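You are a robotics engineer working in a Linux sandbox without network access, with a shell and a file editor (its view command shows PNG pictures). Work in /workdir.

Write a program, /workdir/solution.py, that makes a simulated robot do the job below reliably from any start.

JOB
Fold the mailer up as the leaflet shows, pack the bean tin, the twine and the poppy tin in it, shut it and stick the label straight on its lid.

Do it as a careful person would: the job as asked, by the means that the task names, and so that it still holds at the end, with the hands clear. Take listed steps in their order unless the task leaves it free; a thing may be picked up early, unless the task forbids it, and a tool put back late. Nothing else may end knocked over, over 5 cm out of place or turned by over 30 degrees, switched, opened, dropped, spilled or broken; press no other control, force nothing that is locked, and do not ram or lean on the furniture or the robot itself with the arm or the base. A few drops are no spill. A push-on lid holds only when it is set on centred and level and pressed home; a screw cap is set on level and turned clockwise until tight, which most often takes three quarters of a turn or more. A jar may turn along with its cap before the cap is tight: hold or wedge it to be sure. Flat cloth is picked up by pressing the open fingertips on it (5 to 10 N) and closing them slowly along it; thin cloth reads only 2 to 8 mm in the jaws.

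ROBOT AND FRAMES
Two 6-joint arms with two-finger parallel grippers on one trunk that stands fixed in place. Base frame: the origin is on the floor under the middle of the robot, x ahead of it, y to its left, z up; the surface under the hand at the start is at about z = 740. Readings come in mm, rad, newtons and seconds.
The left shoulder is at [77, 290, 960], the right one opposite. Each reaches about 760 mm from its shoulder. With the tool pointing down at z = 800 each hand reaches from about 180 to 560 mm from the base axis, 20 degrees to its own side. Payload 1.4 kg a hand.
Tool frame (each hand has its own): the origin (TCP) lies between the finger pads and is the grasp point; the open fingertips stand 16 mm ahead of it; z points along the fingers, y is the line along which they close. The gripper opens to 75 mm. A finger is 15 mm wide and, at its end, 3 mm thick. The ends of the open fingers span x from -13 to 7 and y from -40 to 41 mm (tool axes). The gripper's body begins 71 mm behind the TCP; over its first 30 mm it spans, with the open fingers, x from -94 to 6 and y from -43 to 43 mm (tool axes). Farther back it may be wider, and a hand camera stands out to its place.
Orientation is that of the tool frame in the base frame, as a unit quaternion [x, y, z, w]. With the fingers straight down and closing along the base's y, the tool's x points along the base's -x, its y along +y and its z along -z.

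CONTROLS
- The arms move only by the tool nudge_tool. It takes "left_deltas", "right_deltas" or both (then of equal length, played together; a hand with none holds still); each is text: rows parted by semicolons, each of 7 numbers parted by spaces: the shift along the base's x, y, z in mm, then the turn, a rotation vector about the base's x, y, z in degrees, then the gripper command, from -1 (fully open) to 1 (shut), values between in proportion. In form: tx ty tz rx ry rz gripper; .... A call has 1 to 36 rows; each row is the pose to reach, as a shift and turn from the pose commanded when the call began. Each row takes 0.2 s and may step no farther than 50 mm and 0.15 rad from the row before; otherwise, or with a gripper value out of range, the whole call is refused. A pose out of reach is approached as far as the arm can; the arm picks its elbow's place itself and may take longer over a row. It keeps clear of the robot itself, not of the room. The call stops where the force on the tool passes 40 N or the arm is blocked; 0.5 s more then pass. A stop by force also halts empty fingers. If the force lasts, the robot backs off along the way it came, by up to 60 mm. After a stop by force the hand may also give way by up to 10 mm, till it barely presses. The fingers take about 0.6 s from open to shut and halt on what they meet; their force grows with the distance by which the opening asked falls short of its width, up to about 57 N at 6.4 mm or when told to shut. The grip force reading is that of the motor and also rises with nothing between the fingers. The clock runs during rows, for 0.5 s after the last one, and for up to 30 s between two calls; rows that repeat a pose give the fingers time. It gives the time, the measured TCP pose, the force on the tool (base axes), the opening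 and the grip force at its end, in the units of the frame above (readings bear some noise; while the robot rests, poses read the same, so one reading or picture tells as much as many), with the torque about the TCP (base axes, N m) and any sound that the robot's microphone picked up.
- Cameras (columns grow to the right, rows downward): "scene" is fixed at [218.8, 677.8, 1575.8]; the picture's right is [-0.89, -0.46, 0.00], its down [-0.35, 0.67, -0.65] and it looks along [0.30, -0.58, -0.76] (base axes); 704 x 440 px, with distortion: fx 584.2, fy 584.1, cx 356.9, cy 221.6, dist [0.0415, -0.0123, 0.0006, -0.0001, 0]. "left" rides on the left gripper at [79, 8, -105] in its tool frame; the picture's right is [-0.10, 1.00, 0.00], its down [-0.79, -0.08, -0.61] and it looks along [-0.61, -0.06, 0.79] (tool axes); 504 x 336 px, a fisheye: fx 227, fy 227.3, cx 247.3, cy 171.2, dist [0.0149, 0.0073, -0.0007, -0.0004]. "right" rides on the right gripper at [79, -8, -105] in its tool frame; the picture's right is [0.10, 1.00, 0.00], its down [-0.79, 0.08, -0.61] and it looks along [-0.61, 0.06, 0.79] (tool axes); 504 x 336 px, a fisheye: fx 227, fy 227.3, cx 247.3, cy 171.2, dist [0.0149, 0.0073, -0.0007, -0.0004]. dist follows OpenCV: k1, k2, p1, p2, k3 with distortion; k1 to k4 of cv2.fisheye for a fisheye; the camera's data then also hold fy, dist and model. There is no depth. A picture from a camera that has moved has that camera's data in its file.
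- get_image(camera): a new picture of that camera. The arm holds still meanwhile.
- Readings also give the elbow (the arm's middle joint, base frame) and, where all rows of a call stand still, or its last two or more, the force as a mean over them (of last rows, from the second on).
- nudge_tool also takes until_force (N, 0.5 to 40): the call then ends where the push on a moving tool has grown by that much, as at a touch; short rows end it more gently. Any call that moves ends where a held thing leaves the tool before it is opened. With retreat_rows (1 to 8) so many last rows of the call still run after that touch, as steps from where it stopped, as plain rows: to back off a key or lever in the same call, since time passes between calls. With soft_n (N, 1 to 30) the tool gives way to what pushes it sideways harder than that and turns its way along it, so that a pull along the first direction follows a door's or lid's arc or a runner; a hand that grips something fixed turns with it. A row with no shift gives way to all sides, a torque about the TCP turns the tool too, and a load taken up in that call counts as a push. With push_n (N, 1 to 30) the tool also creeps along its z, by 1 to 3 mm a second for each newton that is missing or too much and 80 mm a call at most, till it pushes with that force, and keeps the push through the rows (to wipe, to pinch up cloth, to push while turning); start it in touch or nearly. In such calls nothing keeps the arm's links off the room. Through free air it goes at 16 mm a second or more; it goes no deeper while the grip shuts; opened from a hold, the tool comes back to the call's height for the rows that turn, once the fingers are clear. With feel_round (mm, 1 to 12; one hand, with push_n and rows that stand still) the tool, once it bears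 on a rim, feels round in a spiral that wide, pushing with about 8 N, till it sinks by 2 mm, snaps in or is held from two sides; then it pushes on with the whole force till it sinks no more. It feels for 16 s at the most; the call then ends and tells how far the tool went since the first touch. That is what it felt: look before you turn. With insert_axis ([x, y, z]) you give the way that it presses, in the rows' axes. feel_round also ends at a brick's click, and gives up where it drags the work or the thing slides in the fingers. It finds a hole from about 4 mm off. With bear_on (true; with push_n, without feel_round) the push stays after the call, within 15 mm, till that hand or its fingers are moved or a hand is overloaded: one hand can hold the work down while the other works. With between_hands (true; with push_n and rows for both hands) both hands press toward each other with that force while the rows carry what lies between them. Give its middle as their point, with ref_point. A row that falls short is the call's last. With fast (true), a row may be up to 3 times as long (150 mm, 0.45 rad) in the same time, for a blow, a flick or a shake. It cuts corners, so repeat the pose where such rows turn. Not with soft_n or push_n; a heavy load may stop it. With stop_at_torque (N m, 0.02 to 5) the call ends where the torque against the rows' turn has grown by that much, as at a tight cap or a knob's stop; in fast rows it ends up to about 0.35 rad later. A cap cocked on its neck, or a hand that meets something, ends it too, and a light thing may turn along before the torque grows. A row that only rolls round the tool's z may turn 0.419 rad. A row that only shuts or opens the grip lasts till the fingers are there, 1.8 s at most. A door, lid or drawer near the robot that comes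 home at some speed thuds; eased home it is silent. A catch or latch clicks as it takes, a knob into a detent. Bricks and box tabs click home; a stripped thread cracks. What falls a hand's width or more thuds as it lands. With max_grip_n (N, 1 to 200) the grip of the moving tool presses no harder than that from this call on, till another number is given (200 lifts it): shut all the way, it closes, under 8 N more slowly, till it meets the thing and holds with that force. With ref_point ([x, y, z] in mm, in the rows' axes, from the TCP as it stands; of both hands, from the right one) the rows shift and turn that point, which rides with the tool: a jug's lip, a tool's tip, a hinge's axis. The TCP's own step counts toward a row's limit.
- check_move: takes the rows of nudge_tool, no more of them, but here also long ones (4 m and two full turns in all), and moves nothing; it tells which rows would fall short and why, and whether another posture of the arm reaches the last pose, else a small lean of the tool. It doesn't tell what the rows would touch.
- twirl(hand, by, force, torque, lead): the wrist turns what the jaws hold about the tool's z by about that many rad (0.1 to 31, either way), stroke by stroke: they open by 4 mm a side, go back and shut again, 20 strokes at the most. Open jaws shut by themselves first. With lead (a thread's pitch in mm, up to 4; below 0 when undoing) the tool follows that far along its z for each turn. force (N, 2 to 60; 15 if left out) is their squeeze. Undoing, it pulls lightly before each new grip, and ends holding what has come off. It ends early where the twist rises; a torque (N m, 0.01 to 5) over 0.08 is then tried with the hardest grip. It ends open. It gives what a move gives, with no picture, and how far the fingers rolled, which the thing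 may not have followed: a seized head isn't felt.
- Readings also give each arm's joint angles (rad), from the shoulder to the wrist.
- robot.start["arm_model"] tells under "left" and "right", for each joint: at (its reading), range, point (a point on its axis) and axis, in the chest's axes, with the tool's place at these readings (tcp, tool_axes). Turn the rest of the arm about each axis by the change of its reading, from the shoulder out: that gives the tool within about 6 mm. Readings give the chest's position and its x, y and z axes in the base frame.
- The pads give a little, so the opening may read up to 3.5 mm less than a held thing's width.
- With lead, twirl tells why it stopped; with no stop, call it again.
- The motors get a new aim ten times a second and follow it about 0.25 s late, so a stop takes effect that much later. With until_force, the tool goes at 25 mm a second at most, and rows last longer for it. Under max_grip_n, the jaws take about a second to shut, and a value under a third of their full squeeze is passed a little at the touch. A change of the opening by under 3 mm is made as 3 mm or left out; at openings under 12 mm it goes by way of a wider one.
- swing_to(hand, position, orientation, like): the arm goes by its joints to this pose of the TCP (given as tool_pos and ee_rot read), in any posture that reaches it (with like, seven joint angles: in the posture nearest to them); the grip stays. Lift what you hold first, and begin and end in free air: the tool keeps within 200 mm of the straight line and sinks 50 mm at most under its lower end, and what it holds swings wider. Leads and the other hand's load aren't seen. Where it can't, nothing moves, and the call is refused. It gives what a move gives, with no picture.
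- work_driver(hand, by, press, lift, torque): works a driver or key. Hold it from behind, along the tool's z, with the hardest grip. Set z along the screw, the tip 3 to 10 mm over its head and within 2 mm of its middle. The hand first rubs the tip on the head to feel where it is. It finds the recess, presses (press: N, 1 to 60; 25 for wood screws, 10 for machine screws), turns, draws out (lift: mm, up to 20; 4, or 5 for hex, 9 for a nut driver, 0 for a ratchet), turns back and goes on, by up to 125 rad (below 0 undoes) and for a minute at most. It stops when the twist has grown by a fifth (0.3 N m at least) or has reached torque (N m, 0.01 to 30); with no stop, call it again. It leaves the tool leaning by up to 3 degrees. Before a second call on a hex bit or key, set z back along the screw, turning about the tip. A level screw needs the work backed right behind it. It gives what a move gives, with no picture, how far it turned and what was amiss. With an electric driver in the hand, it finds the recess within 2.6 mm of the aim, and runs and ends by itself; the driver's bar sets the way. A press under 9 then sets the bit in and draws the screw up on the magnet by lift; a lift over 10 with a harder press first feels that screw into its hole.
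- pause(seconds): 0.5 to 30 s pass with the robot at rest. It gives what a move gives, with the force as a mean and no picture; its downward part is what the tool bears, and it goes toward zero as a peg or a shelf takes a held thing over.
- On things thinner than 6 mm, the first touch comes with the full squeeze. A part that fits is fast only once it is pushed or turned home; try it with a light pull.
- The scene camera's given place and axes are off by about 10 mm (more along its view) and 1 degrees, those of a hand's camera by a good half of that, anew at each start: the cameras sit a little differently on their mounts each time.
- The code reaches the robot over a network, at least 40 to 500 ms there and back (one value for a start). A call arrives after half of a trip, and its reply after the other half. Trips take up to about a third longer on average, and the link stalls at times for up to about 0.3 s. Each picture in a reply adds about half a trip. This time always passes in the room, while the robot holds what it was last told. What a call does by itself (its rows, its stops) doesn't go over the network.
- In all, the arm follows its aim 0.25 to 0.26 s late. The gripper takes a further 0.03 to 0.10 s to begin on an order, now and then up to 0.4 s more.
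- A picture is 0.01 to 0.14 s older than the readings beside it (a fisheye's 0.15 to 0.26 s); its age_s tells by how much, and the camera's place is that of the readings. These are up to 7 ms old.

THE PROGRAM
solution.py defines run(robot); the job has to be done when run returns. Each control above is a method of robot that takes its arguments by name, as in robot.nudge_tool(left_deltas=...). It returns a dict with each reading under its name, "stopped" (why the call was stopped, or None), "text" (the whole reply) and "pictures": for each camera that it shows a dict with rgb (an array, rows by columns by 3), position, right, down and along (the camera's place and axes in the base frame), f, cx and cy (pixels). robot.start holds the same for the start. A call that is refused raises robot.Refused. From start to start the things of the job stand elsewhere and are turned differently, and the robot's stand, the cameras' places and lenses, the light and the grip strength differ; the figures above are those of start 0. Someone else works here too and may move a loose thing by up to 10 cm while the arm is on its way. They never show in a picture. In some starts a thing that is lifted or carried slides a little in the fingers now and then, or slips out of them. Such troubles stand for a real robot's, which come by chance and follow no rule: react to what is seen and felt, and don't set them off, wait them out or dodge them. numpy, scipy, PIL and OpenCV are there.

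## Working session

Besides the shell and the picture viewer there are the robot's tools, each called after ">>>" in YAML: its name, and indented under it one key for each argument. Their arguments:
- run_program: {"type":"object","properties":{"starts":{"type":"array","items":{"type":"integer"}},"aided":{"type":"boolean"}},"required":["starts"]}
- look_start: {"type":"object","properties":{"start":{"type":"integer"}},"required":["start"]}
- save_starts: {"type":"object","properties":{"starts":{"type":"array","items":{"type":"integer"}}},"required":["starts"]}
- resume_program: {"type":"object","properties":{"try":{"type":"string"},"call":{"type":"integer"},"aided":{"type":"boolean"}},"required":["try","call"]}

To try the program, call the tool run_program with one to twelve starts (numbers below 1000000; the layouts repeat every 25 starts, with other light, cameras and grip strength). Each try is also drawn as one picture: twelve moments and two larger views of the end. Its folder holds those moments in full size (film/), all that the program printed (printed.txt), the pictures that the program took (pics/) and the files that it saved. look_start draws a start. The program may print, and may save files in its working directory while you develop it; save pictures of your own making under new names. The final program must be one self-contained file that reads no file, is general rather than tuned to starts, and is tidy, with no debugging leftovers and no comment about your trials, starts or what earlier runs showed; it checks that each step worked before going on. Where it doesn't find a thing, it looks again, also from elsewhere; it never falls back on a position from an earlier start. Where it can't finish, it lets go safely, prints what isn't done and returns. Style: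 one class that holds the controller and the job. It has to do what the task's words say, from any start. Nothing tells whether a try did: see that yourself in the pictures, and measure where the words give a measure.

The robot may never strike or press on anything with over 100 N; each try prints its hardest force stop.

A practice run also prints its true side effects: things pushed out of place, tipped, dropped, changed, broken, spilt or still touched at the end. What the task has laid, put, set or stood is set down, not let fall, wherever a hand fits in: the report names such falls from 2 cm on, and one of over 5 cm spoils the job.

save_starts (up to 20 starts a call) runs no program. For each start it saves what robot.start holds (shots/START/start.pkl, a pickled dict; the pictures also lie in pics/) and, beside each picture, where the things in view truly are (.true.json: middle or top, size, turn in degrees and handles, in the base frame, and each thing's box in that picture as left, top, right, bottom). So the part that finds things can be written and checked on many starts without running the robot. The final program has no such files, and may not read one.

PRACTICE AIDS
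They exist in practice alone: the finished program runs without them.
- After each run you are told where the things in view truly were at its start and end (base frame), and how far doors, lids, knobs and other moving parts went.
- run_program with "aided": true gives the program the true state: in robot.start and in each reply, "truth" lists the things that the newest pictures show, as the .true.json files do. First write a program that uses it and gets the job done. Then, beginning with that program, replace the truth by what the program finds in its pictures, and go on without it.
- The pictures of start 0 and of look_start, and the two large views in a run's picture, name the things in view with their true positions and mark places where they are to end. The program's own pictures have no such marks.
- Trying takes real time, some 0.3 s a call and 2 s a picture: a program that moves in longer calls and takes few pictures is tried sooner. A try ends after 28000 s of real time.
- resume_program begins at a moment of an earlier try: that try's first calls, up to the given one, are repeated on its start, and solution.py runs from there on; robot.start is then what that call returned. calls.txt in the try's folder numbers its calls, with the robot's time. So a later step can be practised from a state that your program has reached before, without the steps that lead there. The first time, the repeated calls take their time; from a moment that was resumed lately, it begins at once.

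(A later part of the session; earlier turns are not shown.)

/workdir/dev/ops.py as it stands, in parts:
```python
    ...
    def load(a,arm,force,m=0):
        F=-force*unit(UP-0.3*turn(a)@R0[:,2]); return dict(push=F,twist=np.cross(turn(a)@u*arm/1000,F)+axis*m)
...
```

```bash
cd /workdir/dev; cat flat.py t5.py t6.py chk.py dry.py sheet.py zoom.py m.sh; awk '/^def run/{f=1} f' ../runs/004_start1/solution.py
```

```text
HALF=[(-123.8,0),(-126.8,7.3),(-134.3,10.6),(-134.3,95),(-133,96),(-131,128),(-118,153),(-67.5,153.3),(-65,150),(-65,100),(-62,100),(-62,172),(-58.7,173),(-58.5,178.5),(-56,249),(56,249),(58.5,178.5),(58.7,173),(62,172),(62,100),(65,100),(65,150),(67.5,153.3),(118,153),(131,128),(133,96),(137,88),(143,110),(160,132.5),(187,150.6),(223,150.6),(245,88),(254,87),(256,83),(305,82.3),(315.5,78),(319.7,68),(319.7,0)]
def outline_samples(half,step=4.):
    poly=np.array(list(half)+[(x,-y) for x,y in half[-2:0:-1]],float)
    P=[];N=[]
    for a,b in zip(poly,np.roll(poly,-1,0)):
        L=np.linalg.norm(b-a); n=int(L//step)
        if n<2: continue
        t=(b-a)/L
        for k in range(n):
            P.append(a+(b-a)*(k+.5)/n); N.append([-t[1],t[0]])
    P=np.array(P);N=np.array(N)
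    keep=~((np.abs(np.abs(P[:,0])-63)<3)&(np.abs(P[:,1])<156))
    return poly,np.c_[P,0*P[:,0]][keep],np.c_[N,0*N[:,0]][keep]
def logratio(rgb):
    f=cv2.GaussianBlur(rgb.astype(np.float32),(0,0),0.7)+6
    return np.log(f[...,1]/f[...,0]),f
def sample(img,uv):
    return cv2.remap(img,uv[...,0].astype(np.float32),uv[...,1].astype(np.float32),cv2.INTER_LINEAR,borderMode=cv2.BORDER_CONSTANT,borderValue=0)
def edge_search(pic,R,t,P,N,reach,feat):
    lr,gr=feat
    u=project(pic,P,R,t); T=np.cross(N,[0,0,1.]); tg=project(pic,P+T*.5,R,t)-u; n=np.c_[-tg[:,1],tg[:,0]]; n/=np.linalg.norm(n,axis=1)[:,None]+1e-9
    n*=np.sign(((project(pic,P+N*.5,R,t)-u)*n).sum(1))[:,None]
    s=np.arange(-reach-3,reach+3.01,.5); uv=u[:,None]+s[None,:,None]*n[:,None]
    a=sample(lr,uv); g=sample(gr,uv)
    k=6; inn=a[:,:-2*k]; out=a[:,2*k:]; d=(g[:,k-2:-k-2]-g[:,k+2:g.shape[1]-k+2])
    ok=(inn>0.2)&(out<-0.06)
    d=np.where(ok,d,0); d2=d*(1-0.3*np.abs(s[k:-k])/reach); j=d2.argmax(1); i=np.arange(len(j))
    good=(d[i,j]>0)&(j>0)&(j<d.shape[1]-1); j=np.clip(j,1,d.shape[1]-2)
    dd=(g[:,k-2:-k-2]-g[:,k+2:g.shape[1]-k+2])
    l,c,r=dd[i,j-1],dd[i,j],dd[i,j+1]; off=np.clip(0.5*(l-r)/(l-2*c+r-1e-9),-1,1)
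    q=u+(s[k:-k][j]+off*.5)[:,None]*n
    return q,n,good
def feats(pic):
    lr,f=logratio(pic['rgb']); return lr,f[...,1]-f[...,0]
def fit_flat(pic,R,t,P,N,reaches=(25,25,15,15,8,8,4,4,3,3),prior=(30,0.1)):
    feat=feats(pic); R0,t0=R,t; x=np.zeros(6)
    f=lambda x:project(pic,P,rv(x[3:])@R0,t0+x[:3])
    for reach in reaches:
        q,n,good=edge_search(pic,rv(x[3:])@R0,t0+x[:3],P,N,reach,feat)
        for _ in range(3):
            u=f(x); e=((q-u)*n).sum(1); h=np.array([.1]*3+[1e-4]*3)
            J=np.column_stack([((f(x+np.eye(6)[k]*h[k])-u)*n).sum(1)/h[k] for k in range(6)])
            w=good/(1+(e/(reach/4))**2); W=np.diag([1/prior[0]**2]*3+[1/prior[1]**2]*3)*(reach/3)**2*4
            H=J.T@(J*w[:,None])+W; x+=np.linalg.solve(H,J.T@(w*e)-W@x)
    inl=good&(np.abs(e)<1.5)
    return rv(x[3:])@R0,t0+x[:3],dict(n=int(inl.sum()),rms=float(np.sqrt((e[inl]**2).mean())) if inl.any() else 9,H=H,q=q,nn=n,inl=inl,good=good,e=e)
from core import *
exec(open('flat.py').read())
import sys
run=sys.argv[1]
L=pickle.load(open(f'../runs/{run}/log.pkl','rb'))
T={t['name']:t for l in L for t in l['truth']}
poly,P,N=outline_samples(HALF)
a=np.array(T['mailer left inner wall']['pivot'])-T['mailer right inner wall']['pivot']; th=np.arctan2(a[1],a[0])-np.pi/2
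c=np.mean([T[f'mailer {s} {n}']['pivot'] for s in HANDS for n in('inner wall','outer wall','wall top')],0); c[2]=743; Rm=rz(th)
out=[]
for l in L:
    pic=l['pic']; R,t=campose(pic); R=Rm.T@R; t=Rm.T@(t-c)
    R2,t2,info=fit_flat(pic,R,t,P,N)
    out.append(dict(cam=l['cam'],tag=l['tag'],R=Rm@R2,t=Rm@t2+c,info=info,q=q6(l['r'],l['cam']) if l['cam']!='scene' else None,nm=l['nm'],read=campose(pic),Rm=Rm,c=c,pic={k:v for k,v in pic.items() if k!='rgb'}))
pickle.dump(out,open(f'fit_{run}.pkl','wb'))
print([o['info']['n'] for o in out])
from core import *
from scipy.optimize import least_squares
import sys
np.set_printoptions(precision=2,suppress=True,linewidth=200)
run=sys.argv[1]
F=pickle.load(open(f'fit_{run}.pkl','rb')); M=pickle.load(open(f'../runs/{run}/moves.pkl','rb'))
def grav(h,q):
    p,R,P,A=fk(h,q,True)
    com=[(P[1]+P[2])/2,(P[2]+P[3])/2,(P[3]+P[4])/2,P[4]+R[:,2]*20,P[4]+R[:,2]*80+R[:,0]*5]; m=[1.47,0.98,0.47,0.40,0.7]
    tau=np.zeros(6)
    for j in range(1,6):
        for k in range(j-1,5): tau[j]+=A[j]@np.cross((com[k]-P[j])/1000,[0,0,-9.81*m[k]])
    return tau
for h in HANDS:
    O=[o for o in F if o['cam']==h and o['info']['n']>120]
    for o in O:
        o['tau']=grav(h,o['q']); mv=M[o['nm']-1]; o['dir']=np.tanh((mv[1]-mv[2])/0.008); o['e']=mv[1]-mv[2]
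        H=o['info']['H']/0.5**2/5; C=np.linalg.inv(H)+np.diag([.3**2]*3+[.001**2]*3); o['W']=np.linalg.cholesky(np.linalg.inv(C)).T
    def pred(x,o,use):
        q=o['q']+x[:6]+use[0]*x[12:18]*o['tau']+use[1]*x[18:24]*o['dir']+use[2]*x[24:30]*np.tanh(o['tau']/0.1)+use[4]*x[36:42]*(o['q']-[0,.5,1.5,1,1.57,0])
        p,R=fk(h,q); Rb=rv(use[3]*x[33:36]); b=np.array([60,300*SIDE[h],900]); p=Rb@(p-b)+b+use[3]*x[30:33]; R=Rb@R
        return p,R,p+R@(CAMP[h]+x[6:9]),R@rv(x[9:12])@camR(h)
    sig=np.r_[[.03]*6,[4]*3,[.01]*3,[.005,.005,.005,.02,.05,.05],[.01]*6,[.01]*6,[3]*3,[.01]*3,[.01]*6]
    def raw(x,use):
        out=[]
        for o in O:
            p,R,t,Rc=pred(x,o,use); out.append(np.r_[o['Rm'].T@(t-o['t']),o['Rm'].T@logr(Rc@o['R'].T)])
        return np.array(out)
    for use in ([0,0,0,0,0],[1,0,0,0,0],[1,1,0,0,0],[1,0,1,0,0],[1,1,1,0,0],[1,1,1,1,0],[1,1,1,1,1]):
        f=lambda z:np.r_[np.concatenate([o['W']@e for o,e in zip(O,raw(z*sig,use))]),z]
        z=np.zeros(42)
        for it in range(4):
            r=f(z)
            if it<2: J=np.column_stack([(f(z+np.eye(42)[k]*.01)-r)/.01 for k in range(42)])
            z-=np.linalg.lstsq(J,r,rcond=None)[0]
        cost=(f(z)**2).sum()/len(O)/6; x=z*sig; e=raw(x,use)
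        tip=np.array([(lambda p,R,t,Rc:p-(o['t']+o['R']@Rc.T@(p-t)))(*pred(x,o,use)) for o in O])
        print(h,use,'cost %.2f'%cost,'cam',e[:,:3].std(0),'deg',np.degrees(e[:,3:].std(0)),'tcp',tip.std(0))
        if use in([1,1,1,0,0],[1,1,1,1,1]):
            print('  off deg',np.degrees(x[:6]),'cam',x[6:9],np.degrees(x[9:12]),'\n  comp mrad/Nm',x[12:18]*1e3,'dir',x[18:24]*1e3,'\n  sgn tau',x[24:30]*1e3,'base',x[30:33],np.degrees(x[33:36]),'scale',x[36:]*1e3)
    pickle.dump(x,open(f'cal_{run}_{h}.pkl','wb'))
    print('meas sd',np.mean([np.sqrt(np.diag(np.linalg.inv(o['W'].T@o['W']))) for o in O],0)*[1,1,1,57,57,57])
    print('tau',np.mean([o['tau'] for o in O],0),np.std([o['tau'] for o in O],0))
from core import *
exec(open('/workdir/dev/geo.py').read())
from scipy.spatial import ConvexHull
TIP=np.array([-3,0,16.])
def fill(poly,step=4):
    P=np.array(poly,float); lo,hi=P.min(0),P.max(0); G=np.stack(np.meshgrid(np.arange(lo[0],hi[0],step),np.arange(lo[1],hi[1],step)),-1).reshape(-1,2)
    c=P.astype(np.float32); G=[g for g in G if cv2.pointPolygonTest(c,(float(g[0]),float(g[1])),False)>=0]
    E=[a+(b-a)*k for a,b in zip(P,np.roll(P,-1,0)) for k in np.linspace(0,1,int(np.linalg.norm(b-a)/2)+2)]
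    A=np.array(G+E); return np.c_[A,0*A[:,0]]
PTS={n:fill(v[3]) for n,v in PANELS.items()}
def box(x,y,z): return [(a,b,c) for a in x for b in y for c in z]
def parts(h,op):
    o=op/2; out={}
    for s,n in((1,'f+'),(-1,'f-')): out[n]=box((-10,4),(s*o,s*(o+3)),(16,))+box((-94,7),(s*o,s*(o+22)),(-62,-72))
    out['body']=box((-94,6),(-43,43),(-71,-101)); out['motor']=box((-76,-12),(-32,32),(-101,-200))
    c=CAMP[h]; out['cam']=box((c[0]-8,c[0]+22),(c[1]-13,c[1]+13),(c[2]-22,c[2]+6)); out['boom']=box((-12,80),(c[1]-5,c[1]+5),(-122,-110))
    return {k:np.array(v,float) for k,v in out.items()}
_H={}
def hulls(h,op):
    k=(h,round(op))
    if k not in _H: _H[k]={n:(V,ConvexHull(V).equations) for n,V in parts(h,op).items()}
    return _H[k]
def clear(h,tip,R,op,ang,lim=8,skip=()):
    F=frames(ang); p=np.array(tip,float)-R@TIP; out={}
    for n,(V,E) in hulls(h,op).items():
        z=(V@R.T+p)[:,2].min()+1.5
        if z<lim: out[n+'/table']=z
        for m,(Rp,t) in F.items():
            if m in skip: continue
            Q=(PTS[m]@Rp.T+t-p)@R; d=(Q@E[:,:3].T+E[:,3]).max(1).min()-1.5
            if d<lim: out[n+'/'+m]=d
    return out
def show(tag,h,tip,R,op,ang,cs=((370,-50),(370,20),(370,110)),**k):
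    c=clear(h,tip,R,op,ang,**k); ms=[ik(h,np.array([x,y,741.5])+tip-R@TIP,R) for x,y in cs]
    print(tag,np.round(tip),'ik',' '.join('%.2f'%m for q,m in ms),'|',' '.join('%s:%.0f'%kv for kv in c.items()))
def on(name,ang,x,y,n=0):
    R,t=frames(ang)[name]; return R@[x,y,n]+t
# offline dry run of the op code: IK margins, robot body, hand-hand gaps
import sys
from chk import *
exec(open('ctl.py').read()); exec(open('box.py').read()); exec(open('ops.py').read())
def dbg(*a): pass
_H={}
def cloud(h,op):
    k=('c',h,round(op))
    if k not in _H:
        P=[]
        for n,(V,E) in hulls(h,op).items():
            P+=[a+(b-a)*t for i,a in enumerate(V) for b in V[:i] for t in(0,.25,.5,.75,1)]
        _H[k]=np.array(P)
    return _H[k]
class Dry(Box):
    def __init__(s,x,y,th=0):
        s.x={h:np.zeros(42) for h in HANDS}; s.lead={h:np.zeros(6) for h in HANDS}; s.F={h:np.zeros(6) for h in HANDS}; s.g={h:-1 for h in HANDS}
        s.q={h:ik(h,np.array([300,250.*SIDE[h],1000]),NAT)[0] for h in HANDS}; s.qc=dict(s.q); s.want={h:s.now(h) for h in HANDS}
        s.c=np.array([x,y,741.5]); s.B=rz(D(th)); s.lean={h:(0,0,0) for h in HANDS}; s.bad={}; s.r={'text':'','left_opening':62,'right_opening':62,'left_grip_force':9,'right_grip_force':9}; s.band={h:np.zeros((2,6)) for h in HANDS}; s.truth={}
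    def now(s,h): return s.model(h,s.q[h],s.lead[h])
    def locate(s): pass
    def anchor(s,*a): pass
    def pic(s,*a,**k): pass
    def mark(s,n): s.say('mark '+n)
    def say(s,tag,h=None):
        if s.bad: print('  ',tag,' '.join('%s:%.2f'%kv if kv[0][:2]=='ik' else '%s:%.0f'%kv for kv in s.bad.items()))
        s.bad={}
    def flag(s,k,v,lim):
        if v<lim: s.bad[k]=min(v,s.bad.get(k,1e9))
    def play(s,plan,**kw):
        n=max(len(v) for v in plan.values())
        for k in range(n):
            for h,W in plan.items():
                q,g,F=W[min(k,len(W)-1)]; s.q[h]=q; s.g[h]=g; s.F[h]=F
                p,R,P,A=fk(h,q,True); s.qc[h]=q+(np.cross(A,(p+R@TIP-P)/1000)@F[:3]+A@F[3:])/KP
                for qq in(q,s.qc[h]):
                    p2,R2=fk(h,qq); s.flag('ik'+h[0],min(ik(h,p2,R2)[1],(qq-QLO).min(),(QHI-qq).min()),.06)
                    C=cloud(h,(1-g)*37.5)@R2.T+p2; s.flag('body'+h[0],np.maximum(C[:,0]-168,C[:,2]-862).min(),25)
                s.flag('-offs'+h[0],-np.linalg.norm(p2-p),-75)
            if k%2 and k<n-1: continue
            for h in plan:
                if not getattr(s,'ang',None): break
                p,R=s.now(h); M=np.diag([1.,SIDE[h],1]); tip=M@s.B.T@(p-s.c); R=M@s.B.T@R@M
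                for kk,v in clear('left',tip,R,(1-s.g[h])*37.5,s.ang,12,getattr(s,'skip',())).items(): s.flag(h[0]+':'+kk,v,12 if kk[0]!='f' else 4)
            (pl,Rl,Pl,_),(pr,Rr,Pr,_)=[fk(h,s.q[h],True) for h in HANDS]
            if np.linalg.norm(pl-pr)<350:
                Q=(cloud('left',(1-s.g['left'])*37.5)@Rl.T+pl-pr)@Rr
                s.flag('hands',min((Q@E[:,:3].T+E[:,3]).max(1).min() for V,E in hulls('right',(1-s.g['right'])*37.5).values()),40)
                L=lambda P:np.concatenate([np.linspace(P[i],P[i+1],6) for i in(2,3)])
                s.flag('arms',np.linalg.norm(L(Pl)[:,None]-L(Pr),axis=2).min()-90,30)
        return True
for x,y in eval(sys.argv[2]) if len(sys.argv)>2 else((372,-52),(372,20),(372,110)):
    print('box',x,y); d=Dry(x,y); exec(sys.argv[1])
import sys,cv2,numpy as np,glob,os
# sheet.py [run] cols scale names...
a=sys.argv[1:]
run=sorted(glob.glob('/workdir/runs/*'))[-1] if a[0]=='-' else glob.glob(f'/workdir/runs/{a[0]}*')[0]
cols=int(a[1]); w=int(a[2]); fs=[]
for n in a[3:]: fs+=sorted(glob.glob(f'{run}/pics/{n}*.png') or glob.glob(f'{run}/{n}*.png'))
ims=[]
for f in fs:
    im=cv2.imread(f); im=(255*(im/255.)**0.8).astype(np.uint8); im=cv2.resize(im,(w,int(w*0.65)),interpolation=cv2.INTER_CUBIC if w>im.shape[1] else cv2.INTER_AREA)
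    cv2.putText(im,os.path.basename(f)[:-4],(3,14),0,0.5,(0,255,255),1); ims.append(im)
while len(ims)%cols: ims.append(ims[0]*0)
cv2.imwrite('/workdir/pics/a.png',np.vstack([np.hstack(ims[i:i+cols]) for i in range(0,len(ims),cols)]))
import cv2,glob,numpy as np,sys,os
# zoom.py run cam x0 y0 size cols out
a=sys.argv[1:]; run=sorted(glob.glob('/workdir/runs/*'))[-1] if a[0]=='-' else glob.glob(f'/workdir/runs/{a[0]}*')[0]
x0,y0,w,cols,out=map(int,a[2:7]); ims=[]
for f in sorted(glob.glob(f'{run}/pics/*{a[1]}*.png')):
    im=cv2.resize(cv2.imread(f)[y0:y0+w,x0:x0+w],(out,out),interpolation=cv2.INTER_CUBIC); cv2.putText(im,os.path.basename(f)[:-4],(3,14),0,0.5,(0,255,255),1); ims.append(im)
while len(ims)%cols: ims.append(ims[0]*0)
cv2.imwrite('/workdir/pics/a.png',np.vstack([np.hstack(ims[i:i+cols]) for i in range(0,len(ims),cols)]))
#!/bin/bash
cd /workdir/dev; ./mk.sh core.py ctl.py geo.py box.py ops.py $1
def run(robot):
    d=Dev(robot)
    m=d.truth['mailer']; c=np.array(m['centre']); Rm=rz(D(m['yaw']+90))
    park={h:ik(h,np.array([200,560*SIDE[h],1000.]),aim(h,[200,560*SIDE[h],1000.]))[0] for h in HANDS}
    for h in HANDS:
        d.swing(h,*fk(h,park[h]))
    d.pic('scene','clear')
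    rng=np.random.default_rng(1)
    for h in HANDS:
        s=SIDE[h]
        d.goq(h,ik(h,np.array([330,200*s,950.]),aim(h,[330,200*s,950.]))[0])
        k=0
        while k<26:
            p=c+Rm@[rng.uniform(-60,140),rng.uniform(-110,110),rng.uniform(70,190)]
            R=aim(h,p,rng.uniform(-8,40),rng.uniform(-105,105),rng.uniform(-35,35))
            q,mg=ik(h,p,R)
            cam=p+R@CAMP[h]; al=(R@camR(h))[:,2]
            if mg<0.08 or al[2]>-0.6 or cam[2]<860 or cam[0]<220: continue
            look=Rm.T@(cam+al*(743-cam[2])/al[2]-c)
            if abs(look[1])>130 or not -60<look[0]<220: continue
            q0=ik(h,*d.cmd[h])[0]
            if min(min(fk(h,q0+(q-q0)*a)[0][2],(lambda p,R:(p+R@CAMP[h])[2]-30)(*fk(h,q0+(q-q0)*a))) for a in np.linspace(0,1,12))<795: continue
            d.goq(h,q); d.pic(h); k+=1
            if k%5==0:
                q2=q+rng.uniform(-0.07,0.07,6); d.goq(h,q2); d.pic(h)
        q=ik(h,np.array([380,120*s,880.]),aim(h,[380,120*s,880.],10))[0]
        d.goq(h,q)
        for g in (1,0,-1):
            d.goq(h,q,g=g,hold=4); d.pic(h,'g')
        for a in [1,2,3,4,5,6,5,4,3,2,1,0,-1,-2,-3,-2,-1,0,1,2,3]:
            d.goq(h,q+a*0.012*np.array([1,1,-1,1,1,1]),hold=0)
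        d.goq(h,ik(h,np.array([330,200*s,950.]),aim(h,[330,200*s,950.]))[0])
        d.goq(h,park[h])
    d.save()
    print('.\n'*1500)
```

View /workdir/start0/pics/000_scene.png

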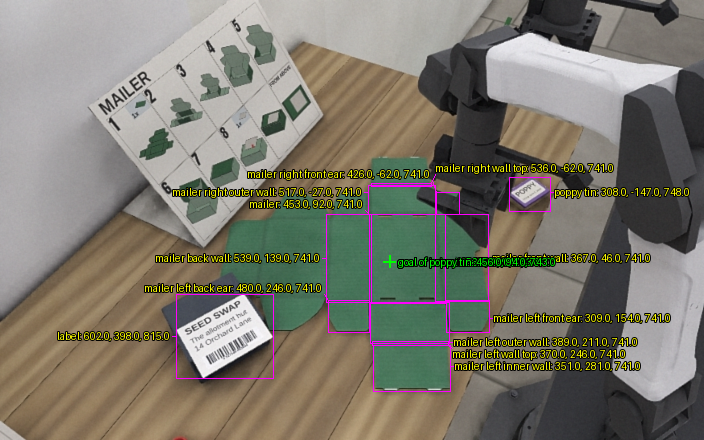

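```bash
cd /workdir/dev; cat t9.py; python3 t9.py; ls ../pics; python3 - <<'E'
import json
for s in (0,1,8):
    T=json.load(open(f'/workdir/shots/{s}/pics/000_scene.true.json'))['things']
    print(s,[(t['name'],t.get('centre'),t.get('yaw'),t.get('size')) for t in T if not t['name'].startswith('mailer ')])
E
```

```text
from core import *
exec(open('flat.py').read())
import glob
poly,P,N=outline_samples(HALF)
ims=[]
for s in range(12):
    st=pickle.load(open(f'../shots/{s}/start.pkl','rb')); pic=st['pictures']['scene']
    T={}
    for f in glob.glob(f'../shots/{s}/pics/*.true.json'):
        for t in json.load(open(f))['things']: T[t['name']]=t
    c=np.array(T['mailer']['centre']); c[2]=743; Rm=rz(D(T['mailer']['yaw']+90))
    R,t=campose(pic); R2,t2,info=fit_flat(pic,Rm.T@R,Rm.T@(t-c),P,N)
    if info['n']>100: R,t=Rm@R2,Rm@t2+c
    k=3.0; X,Y=np.meshgrid(np.arange(950,100,-k),np.arange(650,-620,-k),indexing='ij')
    uv=project(pic,np.stack([X,Y,X*0+740],-1),R,t); im=sample(pic['rgb'],uv)[...,::-1].copy()
    px=lambda p:(int((650-p[1])/k),int((950-p[0])/k))
    cv2.polylines(im,[np.array([px(c[:2]+Rm[:2,:2]@p) for p in poly])],True,(0,255,255),1)
    for n,col in(('bean tin',(0,0,255)),('poppy tin',(255,0,255)),('twine',(0,255,0)),('label',(255,0,0))):
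        if n in T:
            o=T[n]; Ro=rz(D(o['yaw']))[:2,:2]; cv2.polylines(im,[np.array([px(np.array(o['centre'][:2])+Ro@(np.array(o['size'][:2])*v/2)) for v in([1,1],[1,-1],[-1,-1],[-1,1])])],True,col,1)
    for x in(200,400,600,800):
        for y in(-400,-200,0,200,400): cv2.drawMarker(im,px((x,y)),(255,255,255),cv2.MARKER_CROSS,6)
    cv2.putText(im,str(s),(3,14),0,0.5,(0,255,255),1); ims.append(im)
cv2.imwrite('../pics/a.png',np.vstack([np.hstack(ims[i:i+3]) for i in range(0,12,3)]))
a.png
b.png
c.png
0 [('mailer', [453.0, 92.0, 741.0], -62.0, [196.0, 123.0, 3.0]), ('bean tin', [424.0, -198.0, 748.0], 145.0, [70.0, 48.0, 16.0]), ('twine', [483.0, -294.0, 749.0], -147.0, [54.0, 54.0, 18.0]), ('poppy tin', [308.0, -147.0, 748.0], -114.0, [70.0, 48.0, 16.0]), ('label', [602.0, 398.0, 815.0], -117.0, [110.0, 91.0, 0.0])]
1 [('mailer', [372.0, -52.0, 741.0], -90.0, [196.0, 123.0, 3.0]), ('bean tin', [578.0, -306.0, 748.0], -135.0, [70.0, 48.0, 16.0]), ('twine', [727.0, -370.0, 749.0], 165.0, [54.0, 54.0, 18.0]), ('poppy tin', [491.0, -406.0, 748.0], 135.0, [70.0, 48.0, 16.0]), ('label', [456.0, 309.0, 815.0], -59.0, [110.0, 91.0, 0.0])]
8 [('mailer', [355.0, 63.0, 741.0], -86.0, [196.0, 123.0, 3.0]), ('bean tin', [266.0, -197.0, 748.0], 103.0, [70.0, 48.0, 16.0]), ('twine', [453.0, -296.0, 749.0], 150.0, [54.0, 54.0, 18.0]), ('poppy tin', [532.0, -178.0, 748.0], -14.0, [70.0, 48.0, 16.0]), ('label', [370.0, 376.0, 815.0], -55.0, [110.0, 91.0, 0.0])]
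```

View /workdir/pics/a.png

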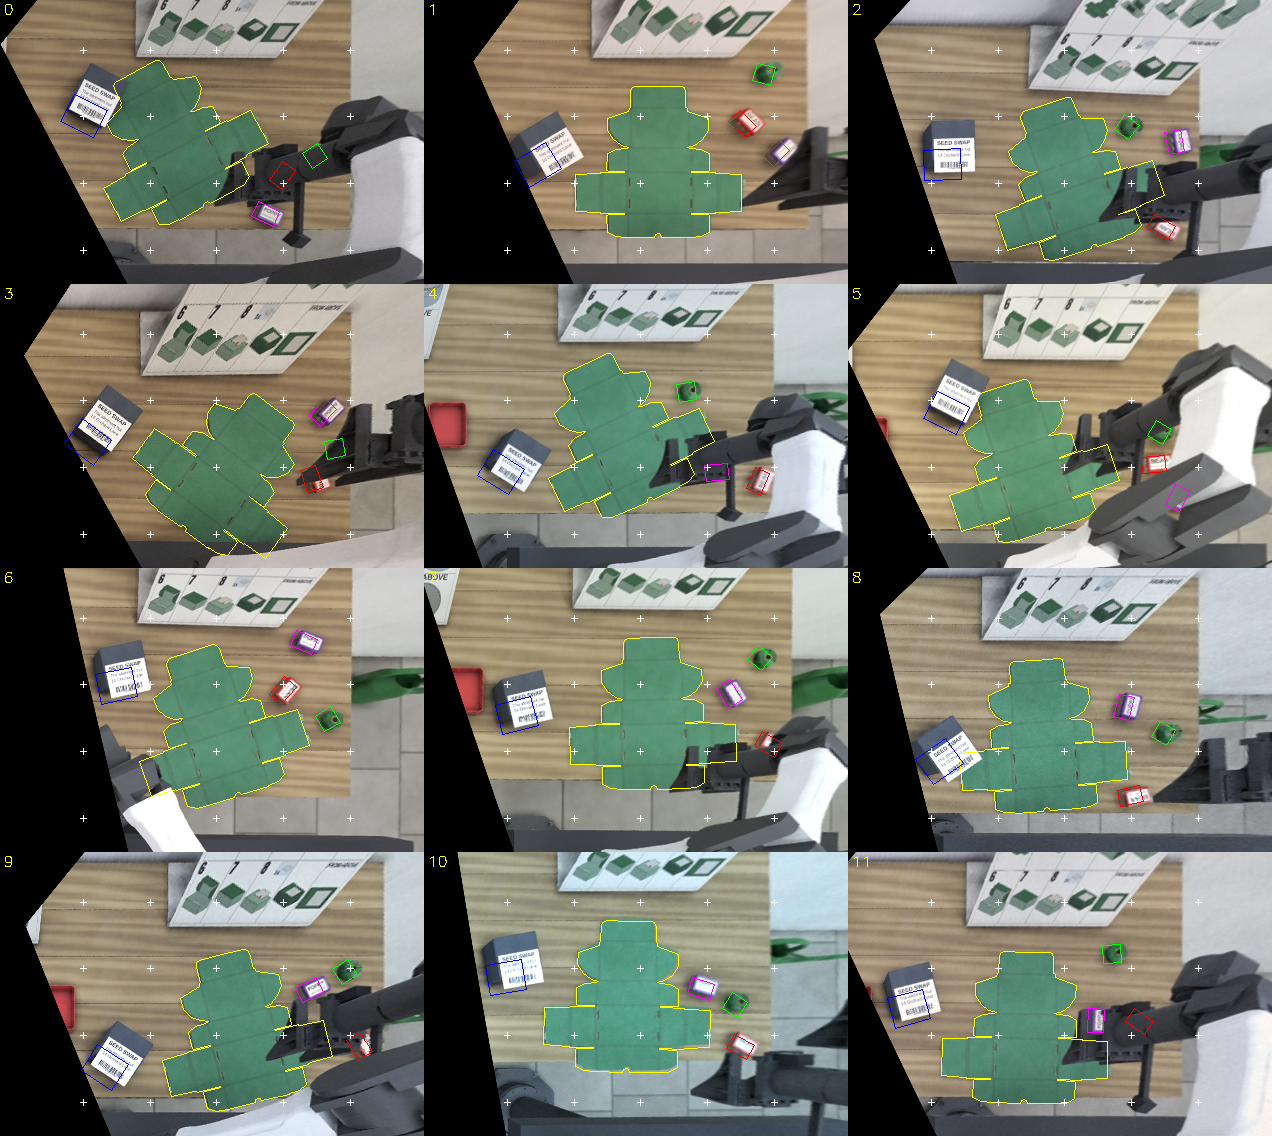

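```bash
cd /workdir/runs; for r in 046 047 048 054 055 056 059 060 062 063 064; do echo $r $(ls ${r}_start1/pics | grep png | tr '\n' ' '); done; cat 055_start1/pics/$(ls 055_start1/pics | grep json | tail -1); ls 004_start8 | head; awk '/^def run/{f=1} f' 040_start1/solution.py;  awk '/^def run/{f=1} f' 039_start1/solution.py; awk '/^def run/{f=1} f' 033_start1/solution.py; awk '/^def run/{f=1} f' 055_start1/solution.py
```

```text
046 285_right.png 308_right.png
047 286_right.png
048 311_right.png
054 415_scene.png 417_left.png 419_left.png
055 286_right.png 291_right.png
056 320_right.png 404_scene.png
059 419_scene.png
060 422_scene.png 423_left.png 425_scene.png 426_left.png 428_scene.png 430_scene.png 432_scene.png 434_scene.png 435_left.png 437_right.png
062 424_scene.png 425_left.png 427_scene.png 429_scene.png 431_scene.png 433_scene.png 435_scene.png 437_scene.png 439_scene.png 440_left.png
063 441_left.png 446_right.png 447_scene.png 450_right.png 451_scene.png 454_right.png 455_scene.png 459_right.png 460_scene.png 462_right.png 464_right.png 466_right.png 468_right.png 469_scene.png
064 461_scene.png 470_scene.png 473_right.png 482_right.png
{"position": [493.5, -422.8, 944.0], "right": [-0.9864, -0.0053, -0.1643], "down": [-0.1001, 0.8121, 0.5748], "along": [0.1304, 0.5835, -0.8016], "f": 227.0, "cx": 247.3, "cy": 171.2, "fy": 227.3, "dist": [0.0149, 0.0073, -0.0007, -0.0004], "model": "fisheye", "age_s": 0.194}pics
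printed.txt
solution.py
def run(robot):
    watchdog(1200)
    d=begin(robot,'039/raisedr'); roll2(d,'right')
def run(robot):
    watchdog(1200)
    d=begin(robot,'038/square'); roll(d,'right')
def run(robot):
    watchdog(900)
    d=begin(robot,'027/flaps'); back_wall(d,'right'); front_wall(d,'right')
def run(robot):
    watchdog(1500); h='left'
    d=begin(robot,'045/rolll'); d.fly('left',(-30,330,220),(10,20,0)); d.locate(); shift(d,'right',385,-50); let_go(d,'right'); d.fly('right',(-50,250,160),(10,0,-60))
    fetch(d,'right','twine',(600,-380)); fetch(d,'right','twine',(510,-340)); pack(d)
    grip_front(d,'left'); wing(d,'right'); let_go(d,'left'); d.fly('left',(-50,250,170),(10,20,-75)); grip_front(d,'right'); wing(d,'left')
    d.locate(); let_go(d,'right'); d.fly('right',(-70,270,170),(10,20,-75)); tuck(d,h); shut(d,h); press_lid(d,h); d.pic('scene')
```

```bash
cd /workdir/runs; awk '/^def roll\(/{f=1} /^def run/{f=0} f' 040_start1/solution.py | head -40; python3 - <<'E'
import cv2,numpy as np
fs=['055_start1/pics/286_right.png','056_start1/pics/320_right.png','060_start1/pics/423_left.png','063_start1/pics/446_right.png','064_start1/pics/482_right.png','054_start1/pics/417_left.png']
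ims=[cv2.imread(f) for f in fs]
cv2.imwrite('/workdir/pics/a.png',np.vstack([np.hstack(ims[:3]),np.hstack(ims[3:])]))
E
```

```text
def roll(d,h,x=-12):
    o=OTHER[h]; d.fly(h,(-30,220,170),(10,20,0)); d.rise(o,120); d.locate(); d.hold(o,(-14,28),(20,17,0),12,15,z=120); d.locate(); d.say('held',o)
    up=lambda w,r=134:np.array([x,98.9+r*np.cos(D(w)),r*np.sin(D(w))]); tang=lambda w:np.array([0,-np.sin(D(w)),np.cos(D(w))])
    d.fly(h,(x,262,60),(5,35,0),0); d.mv(h,S((x,260,15)),S((x,258,3),step=4),S((x,240,3),push=(0,-2,0),n=4)); d.say('hook',h)
    d.mv(h,*[S(up(w),(5+w/9,35-w/9,0),push=tang(w)*.8+[0,-1*(w<30),0]) for w in(8,20,35,50,65,80,95,110)],S(n=3)); d.say('up',h)
    d.mv(h,*[S(up(w),push=(0,0,0),step=20) for w in(90,70,50)],S((x,230,90),(10,55,0),step=20)); d.say('rest',h); d.mark('raised'+h[0])
    roll2(d,h,x)
def roll2(d,h,x=-12,r0=15):
    def at(w,t,i,r,v,g,f,fr=0.5,off=2):
        R,p=frames(dict(outerL=w,topL=t,innerL=i))['innerL']; return S(R@[x,178.5+r,-off]+p,(np.interp(v,[25,55],[20,12]),v,0),gap=g,off=-g/2,push=f*(R[:,2]+fr*R[:,1]))
    d.mv(h,at(43,1,25,r0,55,10,0,off=25)); d.say('ready',h)
    for a in((65,5,28,r0,55,30,0.5,0),(88,8,30,r0,55,60,1,0),(90,20,32,r0,55,70,4),(90,40,34,r0,55,70,5),(90,60,36,r0+2,55,70,5),(90,78,40,r0+8,48,65,4),(90,84,55,r0+16,32,48,3),(90,88,70,r0+24,14,33,2),(90,88,82,r0+30,3,22,1)):
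        d.mv(h,at(*a),S(n=1)); d.say(a[:4],h)
    d.mv(h,S((x,95.5,32),(20,0,0),gap=0,push=(0,0,-3),n=6),max_grip_n=14); d.say('pinched',h)
    for f in(8,14,20): d.mv(h,S((x,95.5,28),push=(0,0,-f),n=4)); d.say('down',h)
    d.mv(h,S(n=6),max_grip_n=200); d.say('hard',h)
    d.mv(h,S(push=(0,0,0),n=3),S(gap=40,n=4)); d.say('opened',h)
    d.mv(h,S((x-30,95.5,120),step=20)); d.say('out',h); d.mark('roll'+h[0])
```

View /workdir/pics/a.png

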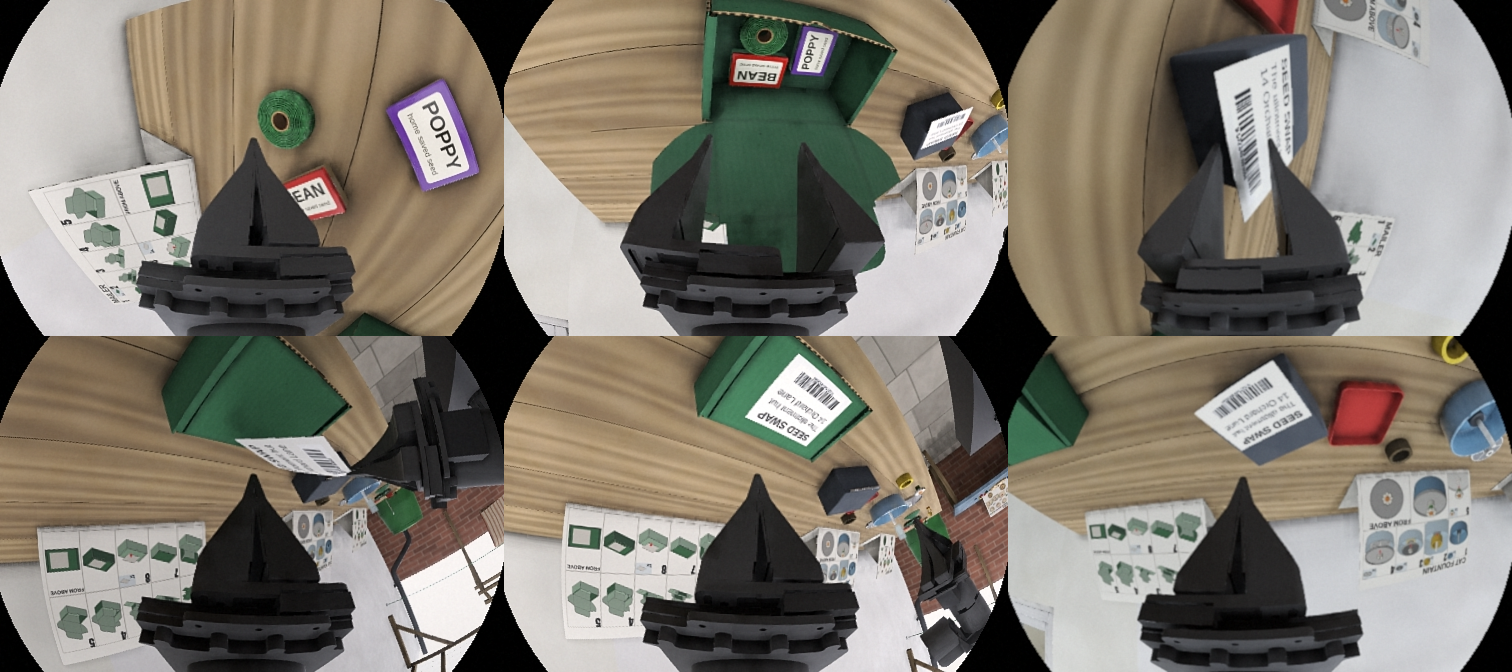

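```bash
cd /workdir/runs; cat */dbg.txt | grep '>>' | sed 's/^ *>> *[0-9]* *//; s/[0-9.]\+/N/g' | sort | uniq -c | sort -rn | head -30 | cut -c1-420; cat ../dev/mk.sh; cat 064_start1/calls.txt | tail -3 | cut -c1-300
```

```text
     13 ['left hand out of reach, approached as far as the arm can: row N (row N: the arm would meet the other arm; short by N mm and N rad)']
      8 ['right hand out of reach, approached as far as the arm can: row N (row N: the arm would meet the other arm; short by N mm and N rad)']
      5 ['the right forearm leant on something, up to N N']
      3 ['stopped in row N (right hand): the force on the tool passed its limit at N N (the readings are from after the stop); the commanded pose is now the measured one']
      3 ['stopped in row N (left hand): the held thing left the tool; the commanded pose is now the measured one']
      2 ['heard: click, click']
      2 ["right hand out of reach, approached as far as the arm can: row N (row N: the arm can't take that pose from this posture; short by N mm and N rad)"]
      1 stopped in row N (left hand): the arm was blocked (hand on something outside); the commanded pose is now the measured one ['stopped in row N (left hand): the arm was blocked (hand on something outside); the commanded pose is now the measured one']
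      1 ['stopped in row N (right hand): the held thing left the tool; the commanded pose is now the measured one']
      1 ['stopped in row N (left hand): the force on the tool passed its limit at N N (the readings are from after the stop); the commanded pose is now the measured one']
      1 ['heard: thud, thud']
      1 ["right hand out of reach, approached as far as the arm can: row N (row N: the arm would meet the robot's body; short by N mm and N rad)"]
      1 None ['left hand out of reach, approached as far as the arm can: row N (row N: the arm would meet the other arm; short by N mm and N rad)']
      1 None ["left hand out of reach, approached as far as the arm can: row N (row N: the arm would meet the robot's body; short by N mm and N rad)"]
#!/bin/bash
# usage: mk.sh part1.py part2.py ...
cd /workdir/dev; cat "$@" > ../solution.py; python3 -m py_compile ../solution.py && rm -rf ../__pycache__
407 996.3 s nudge_tool
408 998.3 s nudge_tool
409 998.8 s get_image
```

```bash
cd /workdir/runs; cat 038_start1/dbg.txt | cut -c1-150 | head -75; cat 045_start1/dbg.txt | cut -c1-150
```

```text
64 190s front r at [-111.  -26.    7.] err [-5.  2.  4.] F [-0. -2.  9.] op 75 front=10 
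65 191s hook r at [-93. -26.   5.] err [1. 2. 2.] F [-10.  -6.   4.] op 75 front=17 lid=1 
66 193s 30 r at [-83. -26.  23.] err [4. 2. 7.] F [-6. -2. -4.] op 75 front=33 (383, -44, 742, 0, 0)
67 194s 45 r at [-72. -26.  36.] err [4. 3. 4.] F [-7. -1. -5.] op 75 front=46 (385, -43, 742, 0, 0)
68 196s 60 r at [-59. -25.  45.] err [2. 4. 2.] F [-12.  -6.   0.] op 75 front=57 (387, -43, 742, 1, 0)
69 198s 75 r at [-42. -25.  53.] err [1. 4. 3.] F [-11.  -7.   2.] op 75 front=72 (389, -43, 742, 1, 0)
70 200s 95 r at [-21. -26.  58.] err [3. 3. 3.] F [-3. -0. -3.] op 70 front=90 
71 201s 115 r at [-19. -31.  54.] err [-3.  0.  2.] F [5. 5. 1.] op 48 front=101 (390, -43, 742, 2, 0)
72 202s 135 r at [-11. -32.  39.] err [-3. -0. -3.] F [-1. -0.  7.] op 32 front=124 (391, -43, 742, 2, 0)
73 204s 150 r at [ -4. -32.  32.] err [-5. -0.  0.] F [-12.  -5.   9.] op 32 front=138 Lfe=-3 Rfe=-3 
74 206s 162 r at [ -2. -33.  29.] err [-8. -1.  8.] F [-11.  -4.  17.] op 32 front=142 Lfe=-9 Rfe=-9 (391, -43, 741, 2, 0)
75 207s 172 r at [ -1. -33.  26.] err [-9. -1. 15.] F [-10.  -5.  23.] op 32 front=145 Lfe=-16 Rfe=-16 
76 210s top r at [  0. -33.  24.] err [-8. -1. 12.] F [-7. -3. 22.] op 32 front=149 Lfe=-28 Rfe=-28 
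77 212s top r at [  1. -33.  23.] err [-8. -1. 11.] F [-6. -2. 22.] op 32 Lfe=-34 Rfe=-34 
78 215s top r at [  2. -33.  22.] err [-7. -1. 10.] F [-6. -2. 22.] op 32 front=153 Lfe=-45 Rfe=-45 (392, -43, 741, 2, 0)
79 219s out r at [-76. -40. 118.] err [ 4. -5.  8.] F [ 0. -2. -4.] op 31 front=81 Lfe=-21 Rfe=-21 (392, -43, 742, 2, 0)
MARK front call 80
84 231s held l at [-22. 153.   4.] err [-14.   7.   1.] F [-3.  1. 29.] op 49 Linner=12 Ltop=0 Rinner=23 
86 238s front ear r at [-93. 122.   9.] err [ 1. -1. -2.] F [-3. -3.  3.] op 0  
87 239s -20.9 r at [-75. 126.  13.] err [ 8. -1.  1.] F [-5. -2.  2.] op 0 front=83 Rfe=-10 
88 241s 0 r at [-61. 129.  16.] err [ 9. -3.  1.] F [-7. -1.  2.] op 0 front=85 Rfe=5 
89 242s 30 r at [-51. 134.  17.] err [ 2.  2. -0.] F [0. 1. 4.] op 0 front=87 Rbe=-22 Rfe=18 
90 244s 60 r at [-32. 125.  25.] err [6. 2. 2.] F [-5. -0.  3.] op 0 front=89 Rfe=48 
91 246s 90 r at [-29. 103.  28.] err [-1. -2.  0.] F [-5. -3.  2.] op 0 Rfe=80 
92 248s 120 r at [-33.  81.  30.] err [-3. -4. -1.] F [-5. -3.  3.] op 0 front=83 Rfe=119 
93 249s 145 r at [-43.  65.  34.] err [-5. -4.  4.] F [ 1. -3. -5.] op 0 front=77 Rfe=145 
94 251s 160 r at [-50.  59.  31.] err [-4. -4.  2.] F [ 2. -1. -5.] op 0 Rfe=158 
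95 253s top r at [-50.  60.  31.] err [-4. -4.  2.] F [ 2. -1. -5.] op 0  
97 258s out r at [-27. 197. 177.] err [ 3. -3.  7.] F [-1. -1. -5.] op 0  
99 266s back ear r at [101. 116.  11.] err [-3. -2. -3.] F [13. -3. -4.] op 0  
100 267s -22.2 r at [ 78. 128.   9.] err [-8.  3. -6.] F [12. -1. -5.] op 0 Rbe=-2 
101 269s 0 r at [ 66. 136.  12.] err [-7.  4. -4.] F [10. -2. -5.] op 0 Rbe=12 
102 270s 30 r at [ 47. 132.  15.] err [-4.  1. -2.] F [ 9. -2. -5.] op 0 Rbe=36 Rfe=88 
103 272s 60 r at [ 27. 115.  22.] err [-7. -4.  1.] F [ 7. -3. -5.] op 0 Rbe=71 
104 274s 90 r at [17. 95. 25.] err [-9. -6.  0.] F [ 5. -3. -5.] op 0 back=80 Rbe=96 
105 276s 120 r at [25. 78. 26.] err [-3. -2. -1.] F [ 2. -2.  3.] op 0 Rbe=114 
106 277s 145 r at [39. 68. 31.] err [1. 0. 4.] F [ 4. -2. -6.] op 0 back=76 Rbe=133 
107 279s 160 r at [48. 62. 32.] err [ 3. -0.  5.] F [ 5. -2. -4.] op 0 Rbe=149 
108 281s top r at [50. 62. 33.] err [ 4. -0.  6.] F [ 5. -2. -4.] op 0  
110 287s out r at [-22. 198. 177.] err [ 8. -2.  7.] F [-1. -2. -3.] op 0  
MARK earsr call 110
114 297s held r at [-23. 149.   6.] err [-15.   3.   3.] F [-1. -1. 30.] op 49 Rbe=83 (391, -41, 742, 2, 0)
116 304s front ear l at [-95. 122.   8.] err [-1. -1. -0.] F [-1.  6.  2.] op 0  
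117 305s -20.9 l at [-74. 125.  19.] err [ 9. -2.  8.] F [-2. -1. -6.] op 0 front=84 Lfe=-12 
118 307s 0 l at [-63. 126.  23.] err [ 8. -6.  9.] F [-2.  0. -6.] op 0 front=86 Lfe=2 
119 309s 30 l at [-52. 130.  24.] err [ 3. -1.  6.] F [ 2. -4. -5.] op 0 front=88 Lfe=19 
120 310s 60 l at [-37. 121.  25.] err [ 3. -2. -0.] F [-8.  2.  3.] op 0 front=92 Lfe=46 (392, -41, 742, 2, 0)
121 312s 90 l at [-30. 104.  30.] err [ 1. -1. -1.] F [-7.  2.  2.] op 0 Lfe=79 
122 314s 120 l at [-36.  87.  31.] err [-4.  2. -3.] F [-4.  8.  3.] op 0 Lfe=120 (392, -41, 743, 2, 1)
123 315s 145 l at [-45.  68.  31.] err [-5. -2. -1.] F [-4.  6.  3.] op 0 front=79 Lfe=148 (392, -41, 742, 2, 0)
124 317s 160 l at [-53.  61.  29.] err [-5. -2. -1.] F [-4.  6.  2.] op 0 front=76 Lfe=161 
125 319s top l at [-53.  62.  29.] err [-5. -2. -1.] F [-4.  6.  2.] op 0  
127 325s out l at [-21. 193. 175.] err [ 9. -7.  5.] F [-5.  4. -2.] op 0 Lfe=91 
129 331s back ear l at [101. 120.   2.] err [-6.  2. -3.] F [-6.  2.  4.] op 0 Lbe=-19 
130 333s -22.0 l at [ 81. 127.   4.] err [-8.  1. -6.] F [ 7. -1. -5.] op 0 back=80 Lbe=-4 
131 335s 0 l at [ 69. 130.   9.] err [-7. -2. -3.] F [ 8. -1. -6.] op 0 Lbe=8 
132 336s 30 l at [ 49. 129.  20.] err [-5. -2.  1.] F [10.  2. -4.] op 0 Lbe=37 
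133 338s 60 l at [ 33. 116.  27.] err [-6. -3.  1.] F [ 8.  1. -4.] op 0 Lbe=67 
134 340s 90 l at [ 27. 100.  33.] err [-4. -2.  2.] F [ 6.  1. -5.] op 0 Lbe=91 
135 342s 120 l at [34. 83. 32.] err [-1.  3. -2.] F [1. 3. 3.] op 0 Lbe=114 
136 343s 145 l at [43. 70. 30.] err [-0.  2. -2.] F [1. 3. 5.] op 0 back=69 Lbe=134 
137 345s 160 l at [52. 65. 28.] err [ 1.  2. -1.] F [1. 2. 4.] op 0 back=65 Lbe=149 
138 347s top l at [54. 65. 29.] err [ 3.  3. -1.] F [2. 2. 5.] op 0  
140 352s out l at [-21. 193. 179.] err [ 9. -7.  9.] F [-1.  2. -4.] op 0  
MARK earsl call 140
143 362s front pushed l at [-66.  28.  56.] err [ 0. -2.  1.] F [-9.  6.  1.] op 0 front=92 Lbe=83 
144 364s front l at [-90.  27. 124.] err [ 5. -3.  4.] F [-1. -1. -4.] op 0  
146 374s back pushed l at [ 35.  61. 217.] err [-2. -1.  3.] F [ 8. -1. -0.] op 0 back=93 lid=11 Rlidwing=-4 tuckflap=2 
147 377s back l at [186. 150. 211.] err [5. 0. 3.] F [-11.  -1.  -1.] op 0 back=90 Rlidwing=-1 
MARK square call 148
188 476s wall gripped r at [-23.  97.  43.] err [-8.  2. -2.] F [-1. -1.  9.] op 9  (394, -48, 742, 1, 0)
190 481s shifted r at [-35. 167.  43.] err [-4. -3. -0.] F [4. 2. 7.] op 9  (387, -119, 743, -1, 1)
MARK shifted call 190
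192 487s hook l at [-15. 239.   1.] err [-3. -1. -2.] F [-6.  4.  3.] op 0 Linner=18 Louter=-3 (387, -119, 743, 0, 1)
193 494s up l at [-13.  54. 125.] err [-1.  1. -1.] F [-5.  9. -0.] op 0 Linner=37 Ltop=10 (387, -120, 743, -1, 1)
194 498s rest l at [ -9. 238.  83.] err [ 3.  8. -7.] F [-6. -1.  3.] op 0 Linner=19 Louter=44 Ltop=1 
MARK raisedl call 194
195 500s ready l at [-17. 191.  53.] err [-6.  2. -2.] F [1. 2. 3.] op 10  (387, -120, 743, 0, 1)
196 503s (65, 5, 28, 15) l at [ -8. 139.  80.] err [ 3. -1.  5.] F [ 0.  3. -6.] op 30 Lbe=87 Louter=67 
197 505s (88, 8, 30, 15) l at [ -9. 112.  67.] err [-0.  1. -2.] F [-4.  5.  5.] op 60 Lbe=90 Louter=90 Ltop=3 
198 506s (90, 20, 32, 15) l at [ -8. 108.  61.] err [ 0.  2. -0.] F [-5. 10.  7.] op 70 Linner=29 Ltop=11 (387, -122, 742, -1, 0)
199 508s (90, 40, 34, 15) l at [ -8. 103.  57.] err [1. 2. 1.] F [-5. 10.  9.] op 70 Linner=35 Ltop=18 (387, -126, 741, -1, 0)
200 509s (90, 60, 36, 17) l at [-8. 99. 51.] err [1. 3. 3.] F [-4.  9. 11.] op 70 Ltop=45 
201 510s (90, 78, 40, 23) l at [-8. 92. 48.] err [ 1. -1.  6.] F [-0.  2. -1.] op 66 Linner=37 Ltop=74 
202 512s (90, 84, 55, 31) l at [-10.  86.  45.] err [-0. -4.  6.] F [ 0. -1. -2.] op 49 Lfe=89 Linner=42 Louter=88 Ltop=91 
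203 514s (90, 88, 70, 39) l at [-11.  84.  37.] err [ 0. -8.  3.] F [-4.  5.  3.] op 33 Linner=55 Ltop=98 (387, -125, 741, -1, 0)
204 516s (90, 88, 82, 45) l at [-11.  83.  34.] err [  1. -10.   5.] F [-4.  6.  2.] op 22 Linner=64 (387, -124, 741, -1, 0)
205 518s pinched l at [-11.  83.  34.] err [  1. -13.   2.] F [-6.  8.  4.] op 22  
206 520s grip 14 l at [-17.  85.  27.] err [ -5. -10.  -1.] F [ 2. -1. 25.] op 22  (387, -125, 741, -1, 0)
207 523s grip 200 l at [-17.  86.  27.] err [ -5. -10.  -1.] F [ 1. -1. 24.] op 21 Linner=68 Ltop=96 
208 524s grip 25 l at [-16.  86.  27.] err [ -4. -10.  -1.] F [ 1. -1. 24.] op 21 Ltop=94 
209 526s grip 12 l at [-17.  86.  25.] err [ -5. -10.  -3.] F [ 2. -2. 24.] op 21 Linner=70 
210 529s opened l at [-10.  86.  30.] err [  2. -10.   2.] F [ 2. -1.  3.] op 30  
211 532s pinched l at [-11.  85.  32.] err [  1. -11.  -0.] F [ 2. -1. -1.] op 21 Linner=74 Ltop=90 (387, -124, 742, -1, 0)
212 534s grip 14 l at [-16.  87.  22.] err [-4. -9. -6.] F [-2. -2. 20.] op 22  (387, -124, 741, -1, 0)
213 536s grip 200 l at [-17.  87.  21.] err [-5. -9. -7.] F [ 0.  1. 22.] op 18 Linner=86 Ltop=83 
214 538s grip 25 l at [-17.  87.  22.] err [-5. -9. -6.] F [-1.  2. 23.] op 18  
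215 540s grip 12 l at [-17.  87.  20.] err [-5. -8. -8.] F [ 2. -2. 20.] op 19 Linner=88 Ltop=81 
   >> 216 ['heard: click, click']
216 542s opened l at [-14.  94.  21.] err [-2. -1. -7.] F [2. 0. 1.] op 30 back=89 Linner=99 Louter=90 (387, -124, 742, -1, 0)
217 544s pinched l at [-15.  93.  26.] err [-3. -3. -6.] F [ 1. -1.  1.] op 9  (386, -121, 743, 0, 1)
218 547s grip 14 l at [-20.  95.  11.] err [ -8.  -0. -17.] F [ 1. -5. 17.] op 10 Rinner=98 (386, -121, 741, 0, 0)
219 549s grip 200 l at [-20.  95.  10.] err [ -8.  -0. -18.] F [ 2. -2. 17.] op 8  
220 551s grip 25 l at [-21.  94.  10.] err [ -9.  -1. -18.] F [ 2. -3. 17.] op 9  
221 553s grip 12 l at [-20.  94.  10.] err [ -8.  -2. -18.] F [ 1. -2. 18.] op 9  
222 555s opened l at [-17.  97.  13.] err [ -5.   1. -15.] F [ 3. -3.  0.] op 30  (386, -121, 742, 0, 0)
223 557s out l at [-21.  91. 124.] err [ 1. -4.  4.] F [ 1.  2. -3.] op 30  
MARK rolll call 223
```

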